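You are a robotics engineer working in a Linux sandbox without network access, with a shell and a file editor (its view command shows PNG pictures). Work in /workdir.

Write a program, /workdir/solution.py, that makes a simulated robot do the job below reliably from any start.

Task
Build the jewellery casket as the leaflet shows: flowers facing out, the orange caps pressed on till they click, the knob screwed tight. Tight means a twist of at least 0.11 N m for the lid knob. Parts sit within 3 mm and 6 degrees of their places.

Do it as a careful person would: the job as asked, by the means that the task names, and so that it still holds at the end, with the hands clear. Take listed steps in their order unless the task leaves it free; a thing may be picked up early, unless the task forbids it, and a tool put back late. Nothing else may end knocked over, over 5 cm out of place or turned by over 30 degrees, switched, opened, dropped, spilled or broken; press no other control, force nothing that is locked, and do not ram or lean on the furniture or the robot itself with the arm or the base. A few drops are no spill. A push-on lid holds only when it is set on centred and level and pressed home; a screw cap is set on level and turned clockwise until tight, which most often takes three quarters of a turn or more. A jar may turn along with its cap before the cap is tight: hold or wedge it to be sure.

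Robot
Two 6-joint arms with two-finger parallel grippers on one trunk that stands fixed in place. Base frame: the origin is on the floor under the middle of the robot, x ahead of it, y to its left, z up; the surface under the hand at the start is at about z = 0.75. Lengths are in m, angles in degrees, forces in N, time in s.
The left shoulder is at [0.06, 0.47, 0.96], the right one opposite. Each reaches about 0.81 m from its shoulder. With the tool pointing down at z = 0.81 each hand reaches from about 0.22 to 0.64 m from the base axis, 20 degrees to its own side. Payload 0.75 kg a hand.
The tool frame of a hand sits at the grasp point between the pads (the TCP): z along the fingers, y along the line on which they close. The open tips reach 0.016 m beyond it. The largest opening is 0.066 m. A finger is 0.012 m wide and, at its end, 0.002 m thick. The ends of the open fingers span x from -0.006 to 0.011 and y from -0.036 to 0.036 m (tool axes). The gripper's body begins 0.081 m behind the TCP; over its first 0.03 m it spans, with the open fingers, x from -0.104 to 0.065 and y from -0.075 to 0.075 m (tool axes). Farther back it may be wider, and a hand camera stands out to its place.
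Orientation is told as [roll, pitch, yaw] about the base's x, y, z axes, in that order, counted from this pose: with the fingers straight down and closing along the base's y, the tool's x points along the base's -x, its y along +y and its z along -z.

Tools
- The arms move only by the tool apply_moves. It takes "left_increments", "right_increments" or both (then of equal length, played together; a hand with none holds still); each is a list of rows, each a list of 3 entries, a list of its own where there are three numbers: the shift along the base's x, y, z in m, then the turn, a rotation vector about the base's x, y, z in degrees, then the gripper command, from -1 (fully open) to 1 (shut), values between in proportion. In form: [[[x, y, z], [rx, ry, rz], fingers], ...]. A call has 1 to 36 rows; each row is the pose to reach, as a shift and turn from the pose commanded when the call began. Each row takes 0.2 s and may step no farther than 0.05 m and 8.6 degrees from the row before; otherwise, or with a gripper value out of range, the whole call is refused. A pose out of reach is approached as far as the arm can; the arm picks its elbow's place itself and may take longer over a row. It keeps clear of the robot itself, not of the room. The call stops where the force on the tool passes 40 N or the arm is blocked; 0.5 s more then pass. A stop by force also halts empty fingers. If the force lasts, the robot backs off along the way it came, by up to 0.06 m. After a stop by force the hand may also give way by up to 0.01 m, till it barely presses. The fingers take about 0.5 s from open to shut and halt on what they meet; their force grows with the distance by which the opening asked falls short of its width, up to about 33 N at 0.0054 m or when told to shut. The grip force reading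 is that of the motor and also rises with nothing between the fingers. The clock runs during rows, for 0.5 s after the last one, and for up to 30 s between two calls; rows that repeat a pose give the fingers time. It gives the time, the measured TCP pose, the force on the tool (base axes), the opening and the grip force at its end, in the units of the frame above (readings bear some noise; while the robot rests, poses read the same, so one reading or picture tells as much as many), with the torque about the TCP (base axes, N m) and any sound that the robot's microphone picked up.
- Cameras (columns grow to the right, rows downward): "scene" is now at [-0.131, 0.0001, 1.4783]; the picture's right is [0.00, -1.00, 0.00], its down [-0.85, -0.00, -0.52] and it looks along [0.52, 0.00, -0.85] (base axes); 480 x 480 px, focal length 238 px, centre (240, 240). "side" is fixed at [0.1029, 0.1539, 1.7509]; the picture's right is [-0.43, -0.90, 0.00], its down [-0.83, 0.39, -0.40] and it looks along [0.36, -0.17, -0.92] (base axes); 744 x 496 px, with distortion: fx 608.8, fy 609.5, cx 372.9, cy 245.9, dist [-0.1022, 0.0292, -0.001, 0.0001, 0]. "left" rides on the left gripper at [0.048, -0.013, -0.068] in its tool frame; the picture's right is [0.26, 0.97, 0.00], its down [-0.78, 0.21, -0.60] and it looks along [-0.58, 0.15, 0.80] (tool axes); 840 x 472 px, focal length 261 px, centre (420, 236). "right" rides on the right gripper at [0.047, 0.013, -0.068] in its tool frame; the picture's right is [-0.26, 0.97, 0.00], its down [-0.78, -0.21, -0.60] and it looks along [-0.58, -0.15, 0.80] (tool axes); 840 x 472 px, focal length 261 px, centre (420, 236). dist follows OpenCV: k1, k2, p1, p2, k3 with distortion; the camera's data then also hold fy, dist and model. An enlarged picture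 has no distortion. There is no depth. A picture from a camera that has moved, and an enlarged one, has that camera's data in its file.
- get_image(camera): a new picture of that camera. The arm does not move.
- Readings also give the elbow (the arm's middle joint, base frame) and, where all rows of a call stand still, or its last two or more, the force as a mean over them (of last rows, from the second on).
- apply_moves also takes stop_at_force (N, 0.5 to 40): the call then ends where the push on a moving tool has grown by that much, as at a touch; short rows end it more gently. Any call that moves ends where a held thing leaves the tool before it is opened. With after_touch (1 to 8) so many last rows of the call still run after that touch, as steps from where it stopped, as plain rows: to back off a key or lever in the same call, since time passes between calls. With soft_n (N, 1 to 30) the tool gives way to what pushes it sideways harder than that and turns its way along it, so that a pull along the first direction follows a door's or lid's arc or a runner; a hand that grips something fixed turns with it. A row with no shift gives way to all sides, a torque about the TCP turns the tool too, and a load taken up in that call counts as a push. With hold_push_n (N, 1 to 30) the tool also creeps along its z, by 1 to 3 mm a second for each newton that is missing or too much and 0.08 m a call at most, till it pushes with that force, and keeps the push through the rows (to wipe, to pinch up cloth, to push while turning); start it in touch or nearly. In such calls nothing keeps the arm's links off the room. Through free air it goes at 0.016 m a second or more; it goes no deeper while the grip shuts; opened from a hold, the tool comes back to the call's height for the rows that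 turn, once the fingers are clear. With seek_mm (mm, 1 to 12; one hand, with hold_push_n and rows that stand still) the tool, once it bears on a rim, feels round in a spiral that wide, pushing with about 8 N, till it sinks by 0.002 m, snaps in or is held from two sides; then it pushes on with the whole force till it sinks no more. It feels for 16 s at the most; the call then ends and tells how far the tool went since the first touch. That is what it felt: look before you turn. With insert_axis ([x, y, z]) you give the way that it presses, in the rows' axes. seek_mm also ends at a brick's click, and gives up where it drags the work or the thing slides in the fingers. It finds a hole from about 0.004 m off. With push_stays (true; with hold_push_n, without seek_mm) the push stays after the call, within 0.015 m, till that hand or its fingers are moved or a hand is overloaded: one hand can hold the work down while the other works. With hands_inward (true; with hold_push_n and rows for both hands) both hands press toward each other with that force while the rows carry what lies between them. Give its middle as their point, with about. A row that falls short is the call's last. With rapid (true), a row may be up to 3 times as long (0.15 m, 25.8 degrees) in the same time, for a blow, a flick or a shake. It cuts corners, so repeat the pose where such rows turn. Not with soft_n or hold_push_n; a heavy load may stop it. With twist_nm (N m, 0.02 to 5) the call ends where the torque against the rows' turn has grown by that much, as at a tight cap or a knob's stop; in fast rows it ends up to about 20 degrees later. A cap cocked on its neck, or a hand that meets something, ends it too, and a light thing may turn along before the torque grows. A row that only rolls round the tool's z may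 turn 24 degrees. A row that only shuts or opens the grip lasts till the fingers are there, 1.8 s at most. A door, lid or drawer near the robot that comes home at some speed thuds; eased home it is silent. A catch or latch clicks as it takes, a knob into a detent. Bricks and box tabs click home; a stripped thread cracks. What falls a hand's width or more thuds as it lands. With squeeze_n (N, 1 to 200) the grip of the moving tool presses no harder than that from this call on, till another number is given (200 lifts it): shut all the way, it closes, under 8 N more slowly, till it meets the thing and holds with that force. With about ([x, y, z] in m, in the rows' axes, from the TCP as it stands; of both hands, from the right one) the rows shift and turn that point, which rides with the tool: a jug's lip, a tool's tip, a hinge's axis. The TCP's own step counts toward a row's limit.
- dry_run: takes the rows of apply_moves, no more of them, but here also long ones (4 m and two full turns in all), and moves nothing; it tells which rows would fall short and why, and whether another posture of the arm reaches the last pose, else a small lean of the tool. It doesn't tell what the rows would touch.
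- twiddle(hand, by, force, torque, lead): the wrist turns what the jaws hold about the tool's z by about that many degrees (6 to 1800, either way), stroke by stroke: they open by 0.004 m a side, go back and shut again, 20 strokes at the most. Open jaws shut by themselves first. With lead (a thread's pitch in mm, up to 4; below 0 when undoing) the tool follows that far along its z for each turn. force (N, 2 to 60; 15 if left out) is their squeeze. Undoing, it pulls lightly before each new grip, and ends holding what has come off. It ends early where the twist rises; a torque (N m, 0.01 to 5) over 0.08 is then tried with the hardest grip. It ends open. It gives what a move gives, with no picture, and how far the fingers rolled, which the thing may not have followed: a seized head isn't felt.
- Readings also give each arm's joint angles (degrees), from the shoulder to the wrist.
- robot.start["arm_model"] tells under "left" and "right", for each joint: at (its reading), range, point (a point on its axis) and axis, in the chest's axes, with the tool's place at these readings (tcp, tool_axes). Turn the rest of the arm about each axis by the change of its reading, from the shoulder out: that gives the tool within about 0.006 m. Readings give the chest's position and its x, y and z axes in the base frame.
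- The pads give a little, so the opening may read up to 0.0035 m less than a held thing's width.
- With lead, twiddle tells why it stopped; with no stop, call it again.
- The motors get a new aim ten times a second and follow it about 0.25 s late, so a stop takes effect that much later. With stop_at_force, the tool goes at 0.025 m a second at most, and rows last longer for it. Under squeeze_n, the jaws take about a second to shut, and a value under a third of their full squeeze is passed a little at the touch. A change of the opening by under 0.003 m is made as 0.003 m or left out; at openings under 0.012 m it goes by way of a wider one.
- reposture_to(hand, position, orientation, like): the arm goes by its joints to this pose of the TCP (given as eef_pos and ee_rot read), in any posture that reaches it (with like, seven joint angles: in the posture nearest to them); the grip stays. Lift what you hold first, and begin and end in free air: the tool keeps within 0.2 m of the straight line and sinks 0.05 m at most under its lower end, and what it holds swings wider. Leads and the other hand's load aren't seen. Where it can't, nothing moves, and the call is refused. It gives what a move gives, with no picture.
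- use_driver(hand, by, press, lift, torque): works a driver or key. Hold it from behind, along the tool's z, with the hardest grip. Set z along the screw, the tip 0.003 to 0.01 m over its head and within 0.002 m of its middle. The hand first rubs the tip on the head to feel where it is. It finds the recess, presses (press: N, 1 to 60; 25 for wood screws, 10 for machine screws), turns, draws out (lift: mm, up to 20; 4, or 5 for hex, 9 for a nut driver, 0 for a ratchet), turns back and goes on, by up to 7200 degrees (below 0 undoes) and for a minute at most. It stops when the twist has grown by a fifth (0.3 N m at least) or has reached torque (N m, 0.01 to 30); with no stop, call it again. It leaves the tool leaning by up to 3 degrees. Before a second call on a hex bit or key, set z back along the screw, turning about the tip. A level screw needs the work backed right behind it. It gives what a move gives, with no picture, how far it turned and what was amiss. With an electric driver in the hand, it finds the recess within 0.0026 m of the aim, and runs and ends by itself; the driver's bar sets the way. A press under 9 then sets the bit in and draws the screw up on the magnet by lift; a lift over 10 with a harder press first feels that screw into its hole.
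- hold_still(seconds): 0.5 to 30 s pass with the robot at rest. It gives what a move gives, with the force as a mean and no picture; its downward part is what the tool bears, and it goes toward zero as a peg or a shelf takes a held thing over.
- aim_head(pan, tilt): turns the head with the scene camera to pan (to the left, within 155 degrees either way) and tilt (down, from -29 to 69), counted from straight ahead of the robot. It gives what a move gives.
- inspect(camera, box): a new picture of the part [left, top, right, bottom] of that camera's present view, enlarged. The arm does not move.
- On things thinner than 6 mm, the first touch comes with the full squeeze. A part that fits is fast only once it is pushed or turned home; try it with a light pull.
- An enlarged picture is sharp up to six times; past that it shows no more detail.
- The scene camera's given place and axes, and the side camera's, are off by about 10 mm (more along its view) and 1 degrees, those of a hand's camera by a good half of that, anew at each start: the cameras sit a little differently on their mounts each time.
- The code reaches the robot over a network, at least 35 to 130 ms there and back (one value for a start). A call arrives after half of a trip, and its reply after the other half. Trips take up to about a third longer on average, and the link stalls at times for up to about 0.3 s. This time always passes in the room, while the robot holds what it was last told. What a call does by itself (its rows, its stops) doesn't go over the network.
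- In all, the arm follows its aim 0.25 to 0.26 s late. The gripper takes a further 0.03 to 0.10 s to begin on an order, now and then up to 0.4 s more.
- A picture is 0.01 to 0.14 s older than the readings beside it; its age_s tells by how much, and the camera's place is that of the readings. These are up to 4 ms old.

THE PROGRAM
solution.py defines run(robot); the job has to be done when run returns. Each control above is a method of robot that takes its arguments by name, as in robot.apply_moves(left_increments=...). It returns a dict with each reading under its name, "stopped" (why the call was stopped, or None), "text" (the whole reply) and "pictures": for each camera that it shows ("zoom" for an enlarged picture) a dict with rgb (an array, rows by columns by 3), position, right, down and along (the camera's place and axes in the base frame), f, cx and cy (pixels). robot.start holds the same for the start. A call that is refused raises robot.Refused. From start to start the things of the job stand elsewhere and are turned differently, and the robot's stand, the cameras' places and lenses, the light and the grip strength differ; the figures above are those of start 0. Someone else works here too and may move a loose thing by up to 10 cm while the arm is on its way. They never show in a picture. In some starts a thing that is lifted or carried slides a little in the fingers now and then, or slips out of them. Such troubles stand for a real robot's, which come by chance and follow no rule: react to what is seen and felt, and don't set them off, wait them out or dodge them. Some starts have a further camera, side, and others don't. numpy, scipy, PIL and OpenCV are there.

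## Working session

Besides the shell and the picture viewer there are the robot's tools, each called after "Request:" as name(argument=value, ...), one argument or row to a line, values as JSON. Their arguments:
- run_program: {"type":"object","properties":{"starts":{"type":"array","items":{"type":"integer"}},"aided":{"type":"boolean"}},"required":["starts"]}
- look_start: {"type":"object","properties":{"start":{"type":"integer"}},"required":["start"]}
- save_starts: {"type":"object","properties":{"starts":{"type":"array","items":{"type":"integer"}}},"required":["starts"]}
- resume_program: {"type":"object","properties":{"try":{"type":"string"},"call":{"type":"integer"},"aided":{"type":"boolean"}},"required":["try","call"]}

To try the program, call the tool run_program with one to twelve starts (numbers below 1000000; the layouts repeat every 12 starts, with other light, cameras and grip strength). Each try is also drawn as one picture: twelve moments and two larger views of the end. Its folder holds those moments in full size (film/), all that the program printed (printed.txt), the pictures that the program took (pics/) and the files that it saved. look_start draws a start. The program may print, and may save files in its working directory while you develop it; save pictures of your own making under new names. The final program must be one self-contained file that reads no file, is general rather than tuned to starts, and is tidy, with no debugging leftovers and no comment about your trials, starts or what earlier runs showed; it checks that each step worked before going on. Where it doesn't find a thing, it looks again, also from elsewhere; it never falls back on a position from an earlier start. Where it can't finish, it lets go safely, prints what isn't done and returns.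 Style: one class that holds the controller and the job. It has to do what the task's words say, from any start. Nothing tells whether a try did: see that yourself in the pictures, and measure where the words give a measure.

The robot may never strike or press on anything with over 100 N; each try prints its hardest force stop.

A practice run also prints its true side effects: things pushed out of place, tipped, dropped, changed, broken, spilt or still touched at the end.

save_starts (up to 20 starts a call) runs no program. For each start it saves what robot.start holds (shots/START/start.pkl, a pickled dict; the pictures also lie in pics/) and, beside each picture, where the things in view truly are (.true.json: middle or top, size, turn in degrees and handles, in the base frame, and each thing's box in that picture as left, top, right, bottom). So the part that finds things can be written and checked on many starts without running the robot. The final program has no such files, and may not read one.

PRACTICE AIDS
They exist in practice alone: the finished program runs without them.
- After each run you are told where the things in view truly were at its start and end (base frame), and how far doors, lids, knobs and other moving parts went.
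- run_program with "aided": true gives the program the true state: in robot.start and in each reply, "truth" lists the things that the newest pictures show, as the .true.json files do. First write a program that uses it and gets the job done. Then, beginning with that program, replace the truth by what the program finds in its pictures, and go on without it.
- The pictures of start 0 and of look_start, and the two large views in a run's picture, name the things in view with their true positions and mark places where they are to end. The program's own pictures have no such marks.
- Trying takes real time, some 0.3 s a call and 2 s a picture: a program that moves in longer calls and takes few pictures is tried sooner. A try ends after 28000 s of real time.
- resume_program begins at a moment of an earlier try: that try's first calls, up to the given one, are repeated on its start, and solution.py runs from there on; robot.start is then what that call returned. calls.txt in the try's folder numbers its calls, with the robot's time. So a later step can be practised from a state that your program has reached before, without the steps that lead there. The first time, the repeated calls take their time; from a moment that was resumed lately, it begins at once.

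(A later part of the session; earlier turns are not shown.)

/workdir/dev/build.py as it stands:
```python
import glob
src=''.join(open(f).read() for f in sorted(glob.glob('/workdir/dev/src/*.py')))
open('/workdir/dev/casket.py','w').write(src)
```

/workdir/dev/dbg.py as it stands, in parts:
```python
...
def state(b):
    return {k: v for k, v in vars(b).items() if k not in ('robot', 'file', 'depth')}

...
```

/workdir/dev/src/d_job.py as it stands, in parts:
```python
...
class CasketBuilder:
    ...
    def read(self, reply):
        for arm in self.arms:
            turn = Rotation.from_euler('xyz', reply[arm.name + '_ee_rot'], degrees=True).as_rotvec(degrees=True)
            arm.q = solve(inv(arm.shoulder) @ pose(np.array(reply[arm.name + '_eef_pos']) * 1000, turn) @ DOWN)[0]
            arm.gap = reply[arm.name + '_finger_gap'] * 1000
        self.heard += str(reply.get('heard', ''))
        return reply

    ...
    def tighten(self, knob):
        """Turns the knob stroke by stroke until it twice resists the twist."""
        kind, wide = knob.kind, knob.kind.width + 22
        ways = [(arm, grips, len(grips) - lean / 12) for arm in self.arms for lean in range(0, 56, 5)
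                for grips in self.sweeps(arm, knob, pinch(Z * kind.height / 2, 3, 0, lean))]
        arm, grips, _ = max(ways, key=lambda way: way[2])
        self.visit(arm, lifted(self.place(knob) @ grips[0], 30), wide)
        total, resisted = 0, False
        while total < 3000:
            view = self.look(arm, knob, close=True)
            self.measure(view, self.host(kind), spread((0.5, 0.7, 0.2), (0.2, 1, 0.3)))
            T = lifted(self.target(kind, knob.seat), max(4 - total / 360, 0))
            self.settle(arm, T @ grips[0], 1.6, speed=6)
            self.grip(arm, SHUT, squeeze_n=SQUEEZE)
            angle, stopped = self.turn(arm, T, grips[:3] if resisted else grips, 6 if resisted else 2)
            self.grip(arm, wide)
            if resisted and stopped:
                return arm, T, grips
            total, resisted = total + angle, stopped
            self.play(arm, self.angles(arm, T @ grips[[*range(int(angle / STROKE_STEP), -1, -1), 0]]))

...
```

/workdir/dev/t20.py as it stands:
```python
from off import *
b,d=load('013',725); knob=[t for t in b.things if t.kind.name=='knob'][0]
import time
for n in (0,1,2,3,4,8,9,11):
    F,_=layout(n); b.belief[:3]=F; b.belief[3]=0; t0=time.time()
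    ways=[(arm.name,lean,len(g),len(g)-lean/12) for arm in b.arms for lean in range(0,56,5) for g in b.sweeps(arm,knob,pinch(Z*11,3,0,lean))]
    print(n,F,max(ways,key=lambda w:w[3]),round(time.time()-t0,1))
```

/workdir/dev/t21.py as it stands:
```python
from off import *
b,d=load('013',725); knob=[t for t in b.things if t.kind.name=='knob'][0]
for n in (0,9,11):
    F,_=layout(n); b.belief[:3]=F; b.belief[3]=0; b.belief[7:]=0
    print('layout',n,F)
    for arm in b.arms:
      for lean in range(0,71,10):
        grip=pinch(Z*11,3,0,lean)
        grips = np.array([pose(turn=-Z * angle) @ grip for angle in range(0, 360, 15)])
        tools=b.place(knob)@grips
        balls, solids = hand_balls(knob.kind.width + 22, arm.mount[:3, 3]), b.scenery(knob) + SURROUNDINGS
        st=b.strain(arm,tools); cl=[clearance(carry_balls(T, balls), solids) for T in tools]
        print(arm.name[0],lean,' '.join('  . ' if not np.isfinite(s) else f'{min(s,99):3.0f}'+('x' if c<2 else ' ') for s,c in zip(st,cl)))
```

```bash
cd /workdir/dev; sed -i 's/range(0,71,10)/range(-10,-51,-5)/' t21.py; python3 t21.py
```

```text
layout 0 [536.  50. 758.]
l -10   .    .    .    .    .    .    .    .    .    .    .    .    .    .    .    .    .    .    .    .    .    .    .    . 
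l -15   .    3    3    3    3    4    .    .    .    .    .    .    .    .    .    .    .    .    .    .    .    .    .    . 
l -20   3    2    1    1    1    2    3    .    .    .    .    .    .    .    .    .    .    .    .    .    .    .    .    . 
l -25   2    1    0    0    0    1    2    .    .    .    .    .    .    .    .    .    .    .    .    .    .    .    .    3 
l -30   1    0    0    0    0    0    1    4    .    .    .    .    .    .    .    .    .    .    .    .    .    .    .    3 
l -35   0    0    0    0    0    0    1    3    .    .    .    .    .    .    .    .    .    .    .    .    .    .    .    2 
l -40   0    0    1    2    1    0    0    3    .    .    .    .    .    .    .    .    .    .    .    .    .    .    .    1 
l -45   0    1    3    .    2    0    0    2    .    .    .    .    .    .    .    .    .    .    .    .    .    .    .    1 
l -50   0    1    .    .    2x   0    0    2    .    .    .    .    .    .    .    .    .    .    .    .    .    .    .    1 
r -10   .    .    .    .    .    .    .    .    .    .    .    .    .    .    .    .    .    .    .    .    .    .    .    . 
r -15   .    .    .    .    .    .    .    .    .    .    .    .    .    .    .    .    .    .    .    .    .    .    .    . 
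r -20   .    .    .    .    .    .    .    .    .    .    .    .    .    .    .    .    .    .    .    .    .    .    .    . 
r -25   .    .    .    .    .    .    .    .    .    .    .    .    .    .    .    .    .    .    .    .    .    .    .    . 
r -30   .    .    .    .    .    .    .    .    .    .    .    .    .    .    .    .    .    .    .    .    .    .    .    . 
r -35   .    .    .    .    .    .    .    .    .    .    .    .    .    .    .    .    .    .    .    .    3    3    3    . 
r -40   .    .    .    .    .    .    .    .    .    .    .    .    .    .    .    .    .    .    .    3    1    1    2    4 
r -45   .    .    .    .    .    .    .    .    .    .    .    .    .    .    .    .    .    .    .    2    1    1    1    2 
r -50   .    .    .    .    .    .    .    .    .    .    .    .    .    .    .    .    .    .    4    1    2    3    1    2 
layout 9 [536.   0. 758.]
l -10   .    .    .    .    .    .    .    .    .    .    .    .    .    .    .    .    .    .    .    .    .    .    .    . 
l -15   .    .    .    .    .    .    .    .    .    .    .    .    .    .    .    .    .    .    .    .    .    .    .    . 
l -20   .    .    .    .    .    .    .    .    .    .    .    .    .    .    .    .    .    .    .    .    .    .    .    . 
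l -25   .    4    3    2    3    4    .    .    .    .    .    .    .    .    .    .    .    .    .    .    .    .    .    . 
l -30   .    2    1    1    1    2    .    .    .    .    .    .    .    .    .    .    .    .    .    .    .    .    .    . 
l -35   3    1    0    0    0    1    3    .    .    .    .    .    .    .    .    .    .    .    .    .    .    .    .    . 
l -40   2    0    0    1    0    0    2    .    .    .    .    .    .    .    .    .    .    .    .    .    .    .    .    . 
l -45   1    0    1    2    1    0    2    .    .    .    .    .    .    .    .    .    .    .    .    .    .    .    .    . 
l -50   1    0    2    .    2x   0    1    .    .    .    .    .    .    .    .    .    .    .    .    .    .    .    .    . 
r -10   .    .    .    .    .    .    .    .    .    .    .    .    .    .    .    .    .    .    .    .    .    .    .    . 
r -15   .    .    .    .    .    .    .    .    .    .    .    .    .    .    .    .    .    .    .    .    .    .    .    . 
r -20   .    .    .    .    .    .    .    .    .    .    .    .    .    .    .    .    .    .    .    .    .    .    .    . 
r -25   .    .    .    .    .    .    .    .    .    .    .    .    .    .    .    .    .    .    .    .    3    2    3    4 
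r -30   .    .    .    .    .    .    .    .    .    .    .    .    .    .    .    .    .    .    .    2    1    1    1    2 
r -35   3    .    .    .    .    .    .    .    .    .    .    .    .    .    .    .    .    .    3    1    0    0    0    1 
r -40   2    .    .    .    .    .    .    .    .    .    .    .    .    .    .    .    .    .    2    1    0    1    0    0 
r -45   1    .    .    .    .    .    .    .    .    .    .    .    .    .    .    .    .    .    2    0    1    2    1    0 
r -50   1    .    .    .    .    .    .    .    .    .    .    .    .    .    .    .    .    .    1    0    2    .    2    0 
layout 11 [486.   0. 758.]
l -10   .    .    .    .    .    .    .    .    .    .    .    .    .    .    .    .    .    .    .    .    .    .    .    . 
l -15   .    4    3    3    3    3    .    .    .    .    .    .    .    .    .    .    .    .    .    .    .    .    .    . 
l -20   3    2    1    1    1    2    3    .    .    .    .    .    .    .    .    .    .    .    .    .    .    .    .    . 
l -25   2    1    0    0    0    1    2    3    .    .    .    .    .    .    .    .    .    .    .    .    .    .    .    . 
l -30   1    0    0    0    0    0    1    3    .    .    .    .    .    .    .    .    .    .    .    .    .    .    .    4 
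l -35   1    0    0    0    0    0    0    2    .    .    .    .    .    .    .    .    .    .    .    .    .    .    .    3 
l -40   0    0    1    2    1    0    0    1    .    .    .    .    .    .    .    .    .    .    .    .    .    .    .    3 
l -45   0    0    2    .    2    1    0    1    .    .    .    .    .    .    .    .    .    .    .    .    .    .    .    2 
l -50   0    1    2    .    .    1    0    1    .    .    .    .    .    .    .    .    .    .    .    .    .    .    .    2 
r -10   .    .    .    .    .    .    .    .    .    .    .    .    .    .    .    .    .    .    .    .    .    .    .    . 
r -15   .    .    .    .    .    .    .    .    .    .    .    .    .    .    .    .    .    .    .    3    3    3    3    4 
r -20   3    .    .    .    .    .    .    .    .    .    .    .    .    .    .    .    .    .    3    2    1    1    1    2 
r -25   2    .    .    .    .    .    .    .    .    .    .    .    .    .    .    .    .    4    2    1    0    0    0    1 
r -30   1    4    .    .    .    .    .    .    .    .    .    .    .    .    .    .    .    3    1    0    0    0    0    0 
r -35   1    3    .    .    .    .    .    .    .    .    .    .    .    .    .    .    .    2    0    0    0    0    0    0 
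r -40   0    3    .    .    .    .    .    .    .    .    .    .    .    .    .    .    .    2    0    0    1    2    1    0 
r -45   0    2    .    .    .    .    .    .    .    .    .    .    .    .    .    .    .    1    0    1    2    .    2    0 
r -50   0    2    .    .    .    .    .    .    .    .    .    .    .    .    .    .    .    1    0    1    .    .    2    1 
```

```bash
cd /workdir/dev; python3 - <<'EOF'
s=open('src/d_job.py').read()
s=s.replace("ways = [(arm, grips, len(grips) - lean / 12) for arm in self.arms for lean in range(0, 56, 5)","ways = [(arm, grips, len(grips) - abs(lean) / 12) for arm in self.arms for lean in range(-40, 41, 5)")
open('src/d_job.py','w').write(s)
EOF
python3 build.py; sed -i 's/range(0,56,5)/range(-40,41,5)/; s/len(g)-lean/len(g)-abs(lean)/; s/(0,1,2,3,4,8,9,11)/(0,1,2,3,4,5,7,8,9,11)/' t20.py; python3 t20.py
```

```text
0 [536.  50. 758.] ('left', -30, 9, 6.5) 0.1
1 [536. 100. 758.] ('left', -10, 10, 9.166666666666666) 0.1
2 [486. 100. 758.] ('left', 0, 18, 18.0) 0.2
3 [436. 200. 758.] ('left', 0, 18, 18.0) 0.2
4 [436.   0. 758.] ('left', -10, 10, 9.166666666666666) 0.2
5 [436. 100. 758.] ('left', 0, 18, 18.0) 0.2
7 [436. 150. 758.] ('left', 0, 18, 18.0) 0.2
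8 [486.  50. 758.] ('left', -10, 11, 10.166666666666666) 0.2
9 [536.   0. 758.] ('left', -35, 7, 4.083333333333334) 0.1
11 [486.   0. 758.] ('left', -30, 9, 6.5) 0.2
```

Request:
resume_program(
  try="013_start5",
  call=706,
  aided=true,
)

```text
start 5: the program crashed; ended at 971 s after 0 calls; force stops 0; side effects: casket knob is still touched; picture: runs/016_start5/film.png
truly, at the start (base frame, m): long painted panel middle [0.506, 0.325, 0.783], turned -90.0 degrees; long painted panel middle [0.451, 0.325, 0.783], turned -90.0 degrees; short painted panel middle [0.506, -0.075, 0.783], turned -90.0 degrees; short painted panel middle [0.446, -0.075, 0.783], turned -90.0 degrees; long divider middle [0.396, 0.325, 0.779], turned -90.0 degrees; short divider middle [0.506, -0.2, 0.779], turned -90.0 degrees; short divider middle [0.446, -0.2, 0.779], turned -90.0 degrees; painted lid middle [0.308, 0.304, 0.78], turned -105.0 degrees; corner cap middle [0.301, -0.224, 0.767], turned 123.0 degrees; corner cap middle [0.398, -0.124, 0.767], turned 71.0 degrees; corner cap middle [0.334, 0.013, 0.767], turned -95.0 degrees; corner cap middle [0.357, -0.025, 0.767], turned 34.0 degrees; lid knob middle [0.348, -0.088, 0.769], turned -174.0 degrees; grey project board middle [0.391, 0.1, 0.759], turned -90.0 degrees; casket frame middle [0.436, 0.1, 0.792], turned -90.0 degrees; casket leaflet middle [0.64, 0.13, 0.874], turned -90.0 degrees
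truly, at the end (base frame, m): long painted panel middle [0.486, 0.101, 0.793], turned 90.0 degrees; long painted panel middle [0.385, 0.101, 0.793], turned -90.0 degrees; short painted panel middle [0.436, 0.026, 0.793], turned 0.0 degrees; short painted panel middle [0.436, 0.176, 0.793], turned -180.0 degrees; painted lid middle [0.436, 0.102, 0.822], turned -90.0 degrees; corner cap middle [0.385, 0.176, 0.829], turned -33.0 degrees; corner cap middle [0.485, 0.176, 0.829], turned 2.0 degrees; corner cap middle [0.486, 0.026, 0.829], turned 82.0 degrees; corner cap middle [0.386, 0.026, 0.829], turned 38.0 degrees; lid knob middle [0.349, -0.088, 0.799], turned -171.0 degrees; grey project board middle [0.391, 0.1, 0.759], turned -90.0 degrees; casket frame middle [0.435, 0.101, 0.792], turned -90.0 degrees; blue paint jar lid middle [0.625, -0.175, 0.785], turned -80.0 degrees; blue paint jar middle [0.625, -0.175, 0.768], turned -80.0 degrees; cotton bud middle [0.585, -0.26, 0.752], turned 70.0 degrees; polishing cloth middle [0.371, -0.555, 0.768], its own corners [[0.303, -0.48, 0.755], [0.285, -0.563, 0.756], [0.452, -0.577, 0.751], [0.412, -0.457, 0.751]], 24% lying open
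~~~~~~~~^^^^^^^^^^^^^^^^^^^^^^^^^^^^^^^^^^^^^^^^^^^^^^^^^^^
AttributeError: Can't get local object 'job.<locals>.noted'

Traceback (most recent call last):
  File "solution.py", line 29, in run
    def run(robot): main(robot, job, ('013_start5',706))
                    ~~~~^^^^^^^^^^^^^^^^^^^^^^^^^^^^^^^^
  File "/workdir/dev/dbg.py", line 128, in main
    b.checkpoint()
    ~~~~~~~~~~~~^^
  File "/workdir/dev/dbg.py", line 78, in checkpoint
    pickle.dump(state(self), open(f'cp/{self.robot.n}.pkl', 'wb')); self.log('CHECKPOINT', self.robot.n)
    ~~~~~~~~~~~^^^^^^^^^^^^^^^^^^^^^^^^^^^^^^^^^^^^^^^^^^^^^^^^^^^
AttributeError: Can't get local object 'job.<locals>.noted'
```

```bash
cd /workdir/dev; sed -i "s/if k not in ('robot', 'file', 'depth')}/if k not in ('robot', 'file', 'depth') and not callable(v)}/" dbg.py; tail -20 ../runs/016_start5/log.txt
```

```text
 706    0.0  Traceback (most recent call last):
  File "/workdir/dev/dbg.py", line 125, in main
    try: job(b)
         ~~~^^^
  File "solution.py", line 18, in job
    b.screw_on(arm,seat); b.release(arm,seat); b.seated(arm,thing)
    ~~~~~~~~~~^^^^^^^^^^
  File "/workdir/dev/dbg.py", line 109, in wrap
    if before: before(self)
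               ~~~~~~^^^^^^
  File "/workdir/dev/dbg.py", line 121, in <lambda>
    traced(name, (lambda s: s.checkpoint()) if name in SAVE else None)
                            ~~~~~~~~~~~~^^
  File "/workdir/dev/dbg.py", line 78, in checkpoint
    pickle.dump(state(self), open(f'cp/{self.robot.n}.pkl', 'wb')); self.log('CHECKPOINT', self.robot.n)
    ~~~~~~~~~~~^^^^^^^^^^^^^^^^^^^^^^^^^^^^^^^^^^^^^^^^^^^^^^^^^^^
AttributeError: Can't get local object 'job.<locals>.noted'
```

Request:
resume_program(
  try="013_start5",
  call=706,
  aided=true,
)

```text
start 5: the program ran to its end; ended at 1359 s after 192 calls; force stops 0; side effects: none; picture: runs/017_start5/film.png
truly, at the start (base frame, m): long painted panel middle [0.506, 0.325, 0.783], turned -90.0 degrees; long painted panel middle [0.451, 0.325, 0.783], turned -90.0 degrees; short painted panel middle [0.506, -0.075, 0.783], turned -90.0 degrees; short painted panel middle [0.446, -0.075, 0.783], turned -90.0 degrees; long divider middle [0.396, 0.325, 0.779], turned -90.0 degrees; short divider middle [0.506, -0.2, 0.779], turned -90.0 degrees; short divider middle [0.446, -0.2, 0.779], turned -90.0 degrees; painted lid middle [0.308, 0.304, 0.78], turned -105.0 degrees; corner cap middle [0.301, -0.224, 0.767], turned 123.0 degrees; corner cap middle [0.398, -0.124, 0.767], turned 71.0 degrees; corner cap middle [0.334, 0.013, 0.767], turned -95.0 degrees; corner cap middle [0.357, -0.025, 0.767], turned 34.0 degrees; lid knob middle [0.348, -0.088, 0.769], turned -174.0 degrees; grey project board middle [0.391, 0.1, 0.759], turned -90.0 degrees; casket frame middle [0.436, 0.1, 0.792], turned -90.0 degrees; casket leaflet middle [0.64, 0.13, 0.874], turned -90.0 degrees
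truly, at the end (base frame, m): long painted panel middle [0.482, 0.136, 0.793], turned 91.0 degrees; long painted panel middle [0.381, 0.136, 0.793], turned -89.0 degrees; short painted panel middle [0.432, 0.061, 0.793], turned 1.0 degrees; short painted panel middle [0.43, 0.211, 0.793], turned -179.0 degrees; short divider middle [0.431, 0.161, 0.789], turned 0.0 degrees; short divider middle [0.431, 0.111, 0.789], turned 1.0 degrees; painted lid middle [0.432, 0.137, 0.822], turned -89.0 degrees; corner cap middle [0.38, 0.21, 0.829], turned -33.0 degrees; corner cap middle [0.48, 0.211, 0.829], turned 3.0 degrees; corner cap middle [0.482, 0.061, 0.829], turned 82.0 degrees; corner cap middle [0.382, 0.06, 0.829], turned 39.0 degrees; lid knob middle [0.432, 0.137, 0.839], turned 17.0 degrees; casket frame middle [0.431, 0.136, 0.792], turned -89.0 degrees; grey project board middle [0.386, 0.135, 0.759], turned -89.0 degrees; casket leaflet middle [0.64, 0.13, 0.874], turned -90.0 degrees; polishing cloth middle [0.371, -0.555, 0.768], its own corners [[0.303, -0.48, 0.755], [0.285, -0.563, 0.756], [0.452, -0.577, 0.751], [0.412, -0.457, 0.751]], 24% lying open
```

```bash
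cd /workdir/dev; grep -v "fit[0-9]" ../runs/017_start5/log.txt | cut -c1-260 | sed -n 1,140p
```

```text
 706    0.0  CHECKPOINT 706
 706    0.0  > screw_on left T[ 0.  0. 69.  0.  0.  0.]
 706    0.0   > set_on left T[ 0.  0. 69.  0.  0.  0.]
 707  974.6    play 15 at [ 0.28  1.85 94.75] miss [ 0.51  0.8  -0.25] [ 0.27 -0.16 -0.09] dq [-0.01  0.02 -0.02  0.38  0.05 -0.11] F [0. 1. 2.] gap 23.9
 707  974.6    > check_load left
 709  975.7     look left True site [432.99 101.9  759.92   0.58] frame [-0.51  0.47  0.17] off [ 1.12 -0.28 -0.07 -2.19  2.33  2.55]
 709  975.7     > enlarge view [ -0.06   1.93 105.72] 30.36
 710  975.7     < enlarge view
 711  977.8    play 4 at [-0.99  0.29 83.66] miss [-0.79 -0.66  0.66] [-0.05  0.21 -0.11] dq [-0.03 -0.01 -0.14 -0.24  0.29  0.16] F [0. 0. 2.] gap 23.9
 711  977.8    > check_load left
 713  978.8     look left True site [432.99 101.9  759.91   0.58] frame [-0.51  0.41  0.17] off [ 1.15 -0.29 -0.06 -2.24  2.35  2.54]
 713  978.8     > enlarge view [-1.01  0.57 94.46] 30.36
 714  978.8     < enlarge view
 714  978.8    > line_up left T[-0.16  0.91 77.    0.    0.    0.17] [[0. 0. 0.]] 1.50 0.70
 715  980.7     play 3 at [-0.57  0.68 79.53] miss [-0.41 -0.23  0.05] [-0.04  0.21 -0.03] dq [ 0.03  0.04 -0.1  -0.23  0.2   0.15] F [-0. -1.  2.] gap 23.9
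 716  982.2    play 5 at [ 1.44  0.34 75.82] miss [ 1.59 -0.57  3.82] [-0.34 -0.44  0.07] dq [ 0.05 -0.38 -0.03  0.06 -0.14 -0.03] F [0. 0. 9.] gap 23.9
 716  982.2    > sway left T[-0.16  0.91 72.5   0.    0.    0.17] {T=T[-0.16  0.91 69.    0.    0.    0.17] point=[0. 0. 0.] ways=[[1. 0. 0.],[0. 1. 0.]] pivot=None} 0.40
 717  985.0     play 11 at [ 1.41 -0.81 76.  ] miss [ 1.56 -1.73  3.5 ] [-0.5  -0.54  0.07] dq [-0.04 -0.32 -0.02 -0.01 -0.41 -0.05] F [-1.  1.  6.] gap 23.9
 717  985.0    > sway left T[-0.16  0.91 72.5   0.    0.    0.17] {T=T[-0.16  0.91 69.    0.    0.    0.17] point=[0. 0. 0.] ways=[[1. 0. 0.],[0. 1. 0.]] pivot=None} 0.70
 718  987.8     play 11 at [ 1.18 -0.6  76.  ] miss [ 1.34 -1.51  3.5 ] [-0.28 -0.52  0.  ] dq [-0.09 -0.29 -0.13  0.23 -0.17 -0.2 ] F [-4.  3.  5.] gap 23.9
 719  989.0    play 3 at [-0.38  1.01 83.18] miss [-0.22  0.1   0.18] [-0.24 -0.03  0.11] dq [ 0.05 -0.15  0.28 -0.24 -0.31  0.1 ] F [-1.  0. -4.] gap 23.9
 719  989.0    > check_load left
 721  990.0     look left True site [432.99 101.89 759.91   0.58] frame [-0.53  0.41  0.19] off [ 1.15 -0.29 -0.09 -2.28  2.38  2.61]
 721  990.0     > enlarge view [-0.27  0.71 94.84] 30.36
 722  990.0     < enlarge view
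 722  990.0    > line_up left T[ 0.48 -0.01 77.    0.    0.    0.19] [[0. 0. 0.]] 1.50 0.70
 723  991.9     play 3 at [ 1.08  0.16 79.95] miss [0.6  0.17 0.28] [ 0.   -0.01 -0.04] dq [ 0.07  0.03 -0.11 -0.03  0.09  0.12] F [-4.  3.  1.] gap 23.9
 724  993.5    play 5 at [ 1.49 -0.5  75.86] miss [ 1.01 -0.49  3.86] [-0.3  -0.44  0.08] dq [-0.01 -0.46  0.09  0.13 -0.18 -0.14] F [0. 1. 9.] gap 23.9
 724  993.5    > sway left T[ 0.48 -0.01 72.5   0.    0.    0.19] {T=T[ 0.48 -0.01 69.    0.    0.    0.19] point=[0. 0. 0.] ways=[[1. 0. 0.],[0. 1. 0.]] pivot=None} 0.40
 725  996.2     play 11 at [ 2.29 -1.86 75.67] miss [ 1.81 -1.85  3.17] [-0.44 -0.41  0.14] dq [-0.02 -0.18 -0.23 -0.01 -0.21 -0.14] F [-4.  4.  4.] gap 23.9
 725  996.2    > sway left T[ 0.48 -0.01 72.5   0.    0.    0.19] {T=T[ 0.48 -0.01 69.    0.    0.    0.19] point=[0. 0. 0.] ways=[[1. 0. 0.],[0. 1. 0.]] pivot=None} 0.70
 726  999.0     play 11 at [ 0.92 -0.39 72.92] miss [ 0.44 -0.37  0.42] [-0.19 -0.05  0.27] dq [ 0.01 -0.04  0.03 -0.06 -0.17 -0.22] F [-1.  0.  6.] gap 23.9
 727 1000.0   > turn left T[ 0.48 -0.01 72.5   0.    0.    0.19] <(9, 4, 4)>
 728 1003.8    play 16 at [ 1.21 -0.25 74.01] miss [ 0.73 -0.24  1.51] [-0.19 -0.35  0.46] dq [ 0.04 -0.46  0.52 -0.02 -0.53 -0.31] F [-8.  7.  0.] gap 24.2
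 728 1003.8    NOTE M [-0.18 -0.08  0.03] F [-8.2  6.9  0.2] g 14.70 
 729 1003.8    NOTE [{'centre': [0.436, 0.1, 0.843], 'yaw': 71.0, 'tilt': 0}]
 729 1003.8   < turn [120.00,False]
 729 1003.8  > release left T[ 0.  0. 69.  0.  0.  0.]
 731 1006.8   play 6 at [  0.5   -0.27 142.81] miss [-0.14 -0.07  1.16] [-0.16 -0.14 -0.14] dq [-0.02 -0.27  0.26  0.02 -0.17  0.17] F [ 1. -1. -2.] gap 39.1
 731 1006.8  > seated left knob
 733 1007.9   look left True site [433.07 101.8  759.85   0.58] frame [-0.47  0.34  0.23] off [ 1.21 -0.18  0.   -1.96  2.26  2.02]
 733 1007.9  < seated False
 733 1007.9  > tighten knob
 735 1021.2   play 58 at [ -0.76   2.78 127.  ] miss [-0.83  0.09 -1.05] [-0.07 -0.07  0.03] dq [-0.06 -0.17  0.52 -0.01 -0.45 -0.07] F [-1.  2.  1.] gap 47.1
 737 1022.3   look left True site [433.11 101.77 759.88   0.57] frame [-0.48  0.25  0.18] off [ 1.11 -0.36  0.07 -1.88  2.12  1.84]
 737 1022.3   > settle left T[ -2.17   2.79  97.5  156.02 -89.76   0.  ] 1.60 speed=6
 738 1024.7    play 7 at [-1.82  3.17 97.67] miss [0.35 0.38 0.17] [-0.08  0.11  0.18] dq [ 0.11 -0.01 -0.02 -0.14  0.05 -0.02] F [-0. -0.  3.] gap 47.1
 739 1027.2   > turn left T[-0.56  0.02 73.    0.    0.    0.18] <(18, 4, 4)> 2
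 740 1036.7    play 34 at [-2.77 -1.86 97.24] miss [ 0.05  0.39 -0.26] [-0.11 -0.15  0.32] dq [ 0.02 -0.17  0.37  0.03 -0.38 -0.31] F [ 7. -6. -2.] gap 25.4
 740 1036.7    NOTE M [0.09 0.05 0.08] F [ 7.  -6.1 -2.3] g 10.60 
 741 1036.7    NOTE [{'centre': [0.437, 0.101, 0.845], 'yaw': 179.0, 'tilt': 1}]
 741 1036.7   < turn [255.00,False]
 743 1045.7   play 19 at [-2.01  2.21 98.92] miss [ 0.16 -0.58  1.42] [-0.15 -0.17 -0.01] dq [-0.04 -0.15 -0.    0.02 -0.07 -0.03] F [ 7. -7. -1.] gap 47.4
 745 1046.8   look left True site [433.12 101.76 759.88   0.57] frame [-0.56  0.17  0.09] off [ 1.02 -0.36  0.13 -1.85  2.05  1.83]
 745 1046.8   > settle left T[ -2.35   3.75  96.79 155.95 -89.88   0.  ] 1.60 speed=6
 746 1048.1    play 2 at [-2.87  3.54 96.25] miss [-0.52 -0.2  -0.54] [-0.05 -0.15  0.1 ] dq [-0.08 -0.11  0.31  0.08 -0.34 -0.21] F [ 4. -5.  0.] gap 47.4
 747 1050.9   > turn left T[-0.74  0.98 72.29  0.    0.    0.09] <(18, 4, 4)> 2
 748 1058.5    play 34 at [-2.35 -1.63 97.19] miss [ 0.65 -0.34  0.4 ] [ 0.02 -0.03  0.31] dq [ 0.01  0.12 -0.29  0.04  0.17 -0.31] F [ 5. -5. -2.] gap 24.2
 748 1058.5    NOTE M [ 0.05 -0.02  0.01] F [ 5.4 -5.2 -2.4] g 10.00 
 749 1058.5    NOTE [{'centre': [0.436, 0.101, 0.844], 'yaw': -64.0, 'tilt': 0}]
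 749 1058.5   < turn [255.00,False]
 751 1067.5   play 19 at [-1.98  4.03 98.14] miss [0.36 0.28 1.35] [-0.15 -0.2  -0.01] dq [ 0.04 -0.26  0.21  0.04 -0.19  0.03] F [ 2. -2. -2.] gap 47.4
 753 1068.5   look left True site [433.12 101.75 759.89   0.57] frame [-0.57  0.12  0.03] off [ 0.99 -0.39  0.15 -1.76  1.97  1.75]
 753 1068.5   > settle left T[ -2.22   3.63  96.08 155.91 -89.95   0.  ] 1.60 speed=6
 754 1069.9    play 2 at [-2.82  4.15 96.  ] miss [-0.59  0.52 -0.08] [ 0.02  0.14 -0.25] dq [ 0.03 -0.08  0.16 -0.09  0.03  0.31] F [-6.  6.  1.] gap 47.4
 755 1072.5   > turn left T[-0.62  0.86 71.58  0.    0.    0.03] <(18, 4, 4)> 2
 756 1079.8    play 34 at [-2.87 -1.2  95.29] miss [ 0.01  0.2  -0.79] [-0.13 -0.02  0.4 ] dq [ 0.05 -0.05  0.26 -0.08 -0.31 -0.33] F [ 8. -8. -3.] gap 25.1
 756 1079.8    NOTE M [0.05 0.09 0.03] F [ 8.3 -8.  -2.8] g 10.60 
 757 1079.8    NOTE [{'centre': [0.437, 0.102, 0.842], 'yaw': 43.0, 'tilt': 2}]
 757 1079.8   < turn [255.00,False]
 759 1088.8   play 19 at [-1.51  3.77 96.45] miss [0.72 0.14 0.37] [-0.13 -0.19 -0.03] dq [ 0.05 -0.1   0.11  0.05 -0.23  0.07] F [ 7. -8. -1.] gap 47.1
 761 1089.9   look left True site [433.13 101.75 759.89   0.57] frame [-0.6   0.11 -0.01] off [ 0.96 -0.41  0.15 -1.73  1.91  1.7 ]
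 761 1089.9   > settle left T[ -2.21   3.62  95.38 155.88 -90.01   0.  ] 1.60 speed=6
 762 1091.3    play 2 at [-1.44  3.54 96.05] miss [ 0.77 -0.09  0.68] [-0.15 -0.26  0.03] dq [ 0.02 -0.13  0.11  0.08 -0.27 -0.03] F [-4.  5.  1.] gap 47.1
 763 1093.9   > turn left T[-0.61  0.85 70.88  0.    0.   -0.01] <(18, 4, 4)> 2
 764 1102.1    play 34 at [-2.5  -1.72 94.8 ] miss [ 0.37 -0.31 -0.57] [ 0.12 -0.08  0.26] dq [-0.05  0.16 -0.18  0.15  0.05 -0.35] F [ 5. -4. -3.] gap 24.2
 764 1102.1    NOTE M [-0.02  0.    0.03] F [ 5.4 -4.1 -2.8] g 9.60 
 765 1102.1    NOTE [{'centre': [0.436, 0.101, 0.842], 'yaw': 153.0, 'tilt': 1}]
 765 1102.1   < turn [255.00,False]
 767 1111.1   play 19 at [-1.45  3.52 96.87] miss [ 0.76 -0.1   1.5 ] [-0.12 -0.12  0.12] dq [ 0.05 -0.1  -0.11 -0.    0.05 -0.06] F [ 4. -4. -2.] gap 47.4
 769 1112.2   look left True site [433.13 101.75 759.89   0.57] frame [-0.62  0.08 -0.05] off [ 0.93 -0.39  0.16 -1.71  1.81  1.64]
 769 1112.2   > settle left T[ -2.26   3.46  94.67 155.84 -90.07   0.  ] 1.60 speed=6
 770 1113.5    play 2 at [-3.79  5.04 92.67] miss [-1.54  1.58 -2.  ] [0.28 0.43 0.17] dq [ 0.05  0.05  0.31 -0.12  0.14 -0.09] F [-5.  5.  1.] gap 47.4
 771 1114.5    play 2 at [-1.98  3.96 93.72] miss [ 0.27  0.5  -0.95] [ 0.02  0.05 -0.32] dq [ 0.07  0.07  0.05 -0.02 -0.07  0.4 ] F [-2.  2. -1.] gap 47.4
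 772 1117.0   > turn left T[-0.66  0.69 70.17  0.    0.   -0.05] <(18, 4, 4)> 2
 773 1126.0    play 34 at [-2.45 -1.47 95.09] miss [0.47 0.1  0.43] [-0.12 -0.23  0.72] dq [ 0.01 -0.16  0.2   0.09 -0.29 -0.74] F [ 8. -7. -3.] gap 24.8
 773 1126.0    NOTE M [0.07 0.08 0.15] F [ 8.3 -7.  -2.9] g 10.70 
 774 1126.0    NOTE [{'centre': [0.436, 0.101, 0.841], 'yaw': 15.0, 'tilt': 1}]
 774 1126.0   < turn [255.00,False]
 776 1135.2   play 19 at [-1.79  3.47 95.3 ] miss [0.47 0.01 0.64] [-0.13 -0.05  0.08] dq [ 0.06 -0.07  0.   -0.06 -0.06  0.  ] F [ 8. -6. -2.] gap 47.7
 778 1136.3   look left False site [433.13 101.75 759.89   0.57] frame [-0.66  0.06 -0.04] off [ 0.91 -0.4   0.16 -1.82  1.86  1.6 ]
 778 1136.3   > settle left T[ -2.9    3.35  93.96 155.85 -90.06   0.  ] 1.60 speed=6
 779 1137.9    play 2 at [-2.86  3.77 93.63] miss [ 0.04  0.41 -0.33] [-0.13 -0.02 -0.06] dq [ 0.06 -0.11  0.26 -0.08 -0.26  0.15] F [ 1. -1.  3.] gap 47.7
 780 1140.5   > turn left T[-1.3   0.58 69.46  0.    0.   -0.04] <(18, 4, 4)> 2
 781 1146.9    STOPPED apply_moves stopped in row 18 (left hand): the held thing left the tool; the commanded pose is now the measured one
 782 1147.7    play 34 at [13.53  2.33 98.77] miss [17.09  4.02  4.81] [ -2.07   0.01 128.87] dq [   1.42    0.48   -1.84    0.55   -0.22 -127.63] F [ 8. -5.  2.] gap 0.0
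 782 1147.7    NOTE M [0.05 0.12 0.01] F [ 8.3 -5.3  1.7] g 25.30 stopped in row 18 (left hand): the held thing left the tool; the commanded pose is now the measured one
 783 1147.7    NOTE [{'centre': [0.428, 0.102, 0.844], 'yaw': 16.0, 'tilt': 6}]
 783 1147.7   < turn [127.50,True]
 785 1153.3   play 10 at [-2.46  2.78 94.93] miss [ 0.43 -0.57  0.97] [-0.07 -0.11  0.04] dq [-0.02 -0.01 -0.17  0.03  0.06 -0.07] F [ 4. -3. -3.] gap 47.1
 787 1154.3   look left True site [433.13 101.74 759.89   0.57] frame [-1.73 -0.48 -0.87] off [ 0.89 -0.37  0.18 -1.83  1.84  1.46]
 787 1154.3   > settle left T[ -4.57   1.72  93.6  155.2  -91.18   0.  ] 1.60 speed=6
 788 1155.9    play 2 at [-4.58  1.55 93.6 ] miss [-0.01 -0.17 -0.  ] [-0.08 -0.09  0.2 ] dq [-0.02 -0.07  0.12  0.01 -0.18 -0.22] F [ 5. -4.  1.] gap 47.1
 789 1158.5   > turn left T[-3.01 -1.07 69.1   0.    0.   -0.87] <(3, 4, 4)> 6
 790 1162.7    play 12 at [-1.8   3.01 93.62] miss [1.16 0.89 0.02] [ 0.17 -0.02  0.06] dq [ 0.11  0.12 -0.22  0.14  0.21 -0.  ] F [-6.  6.  1.] gap 24.5
 790 1162.7    NOTE M [-0.12 -0.07  0.04] F [-6.3  5.8  0.6] g 9.40 
 791 1162.7    NOTE [{'centre': [0.435, 0.1, 0.839], 'yaw': 15.0, 'tilt': 0}]
 791 1162.7   < turn [30.00,False]
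 793 1165.8   play 4 at [-4.68  1.17 93.9 ] miss [-0.11 -0.56  0.3 ] [ 0.05 -0.13 -0.  ] dq [-0.1   0.01 -0.07  0.13  0.01 -0.14] F [ 5. -4. -1.] gap 47.4
 795 1166.8   look left True site [433.13 101.74 759.89   0.57] frame [-2.07 -0.71 -1.15] off [ 0.87 -0.39  0.18 -1.82  1.85  1.41]
 795 1166.8   > settle left T[ -4.     2.13  93.52 154.97 -91.56   0.  ] 1.60 speed=6
 796 1168.1    play 2 at [-3.77  1.82 93.62] miss [ 0.23 -0.31  0.1 ] [-0.11 -0.09 -0.1 ] dq [-0.   -0.03  0.04 -0.01 -0.15  0.1 ] F [-5.  4.  1.] gap 47.4
 797 1170.7   > turn left T[-2.45 -0.68 69.02  0.    0.   -1.15] <(18, 4, 4)> 2
 798 1182.1    play 34 at [-4.05 -2.94 93.63] miss [ 0.71 -0.05  0.11] [-0.13 -0.17  0.63] dq [ 0.04 -0.05  0.07  0.03 -0.23 -0.6 ] F [ 8. -7. -2.] gap 24.8
 798 1182.1    NOTE M [0.05 0.07 0.13] F [ 7.5 -7.2 -1.8] g 10.70 
 799 1182.1    NOTE [{'centre': [0.436, 0.1, 0.84], 'yaw': 14.0, 'tilt': 1}]
 799 1182.1   < turn [255.00,False]
 801 1191.1   play 19 at [-3.38  1.6  94.85] miss [ 0.61 -0.53  1.32] [-0.07  0.05 -0.02] dq [ 0.04  0.06 -0.37 -0.09  0.3   0.09] F [ 4. -5. -2.] gap 47.7
 803 1192.2   look left True site [433.13 101.74 759.89   0.57] frame [-2.48 -0.93 -1.51] off [ 0.81 -0.4   0.2  -1.9   1.88  1.32]
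 803 1192.2   > settle left T[ -4.05   2.31  93.5  154.68 -92.05   0.  ] 1.60 speed=6
 804 1193.5    play 2 at [-4.49  1.41 93.69] miss [-0.44 -0.9   0.19] [-0.07  0.03 -0.08] dq [-0.08  0.03 -0.1  -0.07  0.04  0.03] F [ 3. -3.  1.] gap 47.7
 805 1196.0   > turn left T[-2.52 -0.5  69.    0.    0.   -1.51] <(18, 4, 4)> 2
 806 1207.4    play 34 at [-4.07 -2.34 92.68] miss [ 0.78  0.36 -0.82] [ 0.04 -0.17  0.66] dq [ 0.03  0.05  0.07  0.16 -0.21 -0.68] F [ 4. -4. -3.] gap 24.8
 806 1207.4    NOTE M [-0.11 -0.16  0.11] F [ 4.1 -3.6 -3.1] g 11.30 
 807 1207.4    NOTE [{'centre': [0.436, 0.101, 0.84], 'yaw': 13.0, 'tilt': 0}]
 807 1207.4   < turn [255.00,False]
 809 1216.4   play 19 at [-3.69  1.72 94.46] miss [ 0.36 -0.59  0.96] [-0.05 -0.2   0.02] dq [-0.06 -0.06 -0.09  0.11 -0.03 -0.12] F [ 7. -7. -2.] gap 47.7
 811 1217.5   look left True site [433.13 101.74 759.89   0.57] frame [-2.52 -0.95 -1.57] off [ 0.8  -0.39  0.21 -1.84  1.88  1.28]
 811 1217.5   > settle left T[ -4.09   2.86  93.5  154.64 -92.12   0.  ] 1.60 speed=6
 812 1218.9    play 2 at [-4.47  2.55 92.31] miss [-0.38 -0.3  -1.19] [-0.05 -0.13  0.1 ] dq [-0.08 -0.01  0.27  0.07 -0.38 -0.2 ] F [ 4. -5.  0.] gap 47.7
 813 1221.5   > turn left T[-2.57  0.04 69.    0.    0.   -1.57] <(18, 4, 4)> 2
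 814 1232.0    play 34 at [-4.16 -2.43 92.84] miss [ 0.73 -0.27 -0.66] [-0.05 -0.05  0.83] dq [ 0.04  0.15 -0.13 -0.   -0.08 -0.79] F [ 7. -8. -2.] gap 24.8
 814 1232.0    NOTE M [0.06 0.08 0.11] F [ 6.7 -8.2 -2.3] g 10.70 
 815 1232.0    NOTE [{'centre': [0.436, 0.101, 0.84], 'yaw': 13.0, 'tilt': 1}]
 815 1232.0   < turn [255.00,False]
 817 1241.1   play 19 at [-4.28  2.25 93.71] miss [-0.19 -0.61  0.21] [-0.07 -0.13 -0.31] dq [-0.08 -0.05  0.05  0.05 -0.14  0.21] F [ 6. -5. -2.] gap 47.7
 819 1242.1   look left True site [433.14 101.74 759.89   0.57] frame [-2.53 -0.95 -1.61] off [ 0.78 -0.4   0.22 -1.82  1.9   1.24]
 819 1242.1   > settle left T[ -4.04   2.81  93.5  154.61 -92.18   0.  ] 1.60 speed=6
 820 1243.5    play 2 at [-3.76  2.93 94.09] miss [0.28 0.12 0.59] [-0.09 -0.05 -0.06] dq [ 0.04 -0.09  0.05 -0.03 -0.06  0.12] F [-1.  1. -2.] gap 47.7
 821 1246.0   > turn left T[-2.52 -0.01 69.    0.    0.   -1.61] <(18, 4, 4)> 2
```

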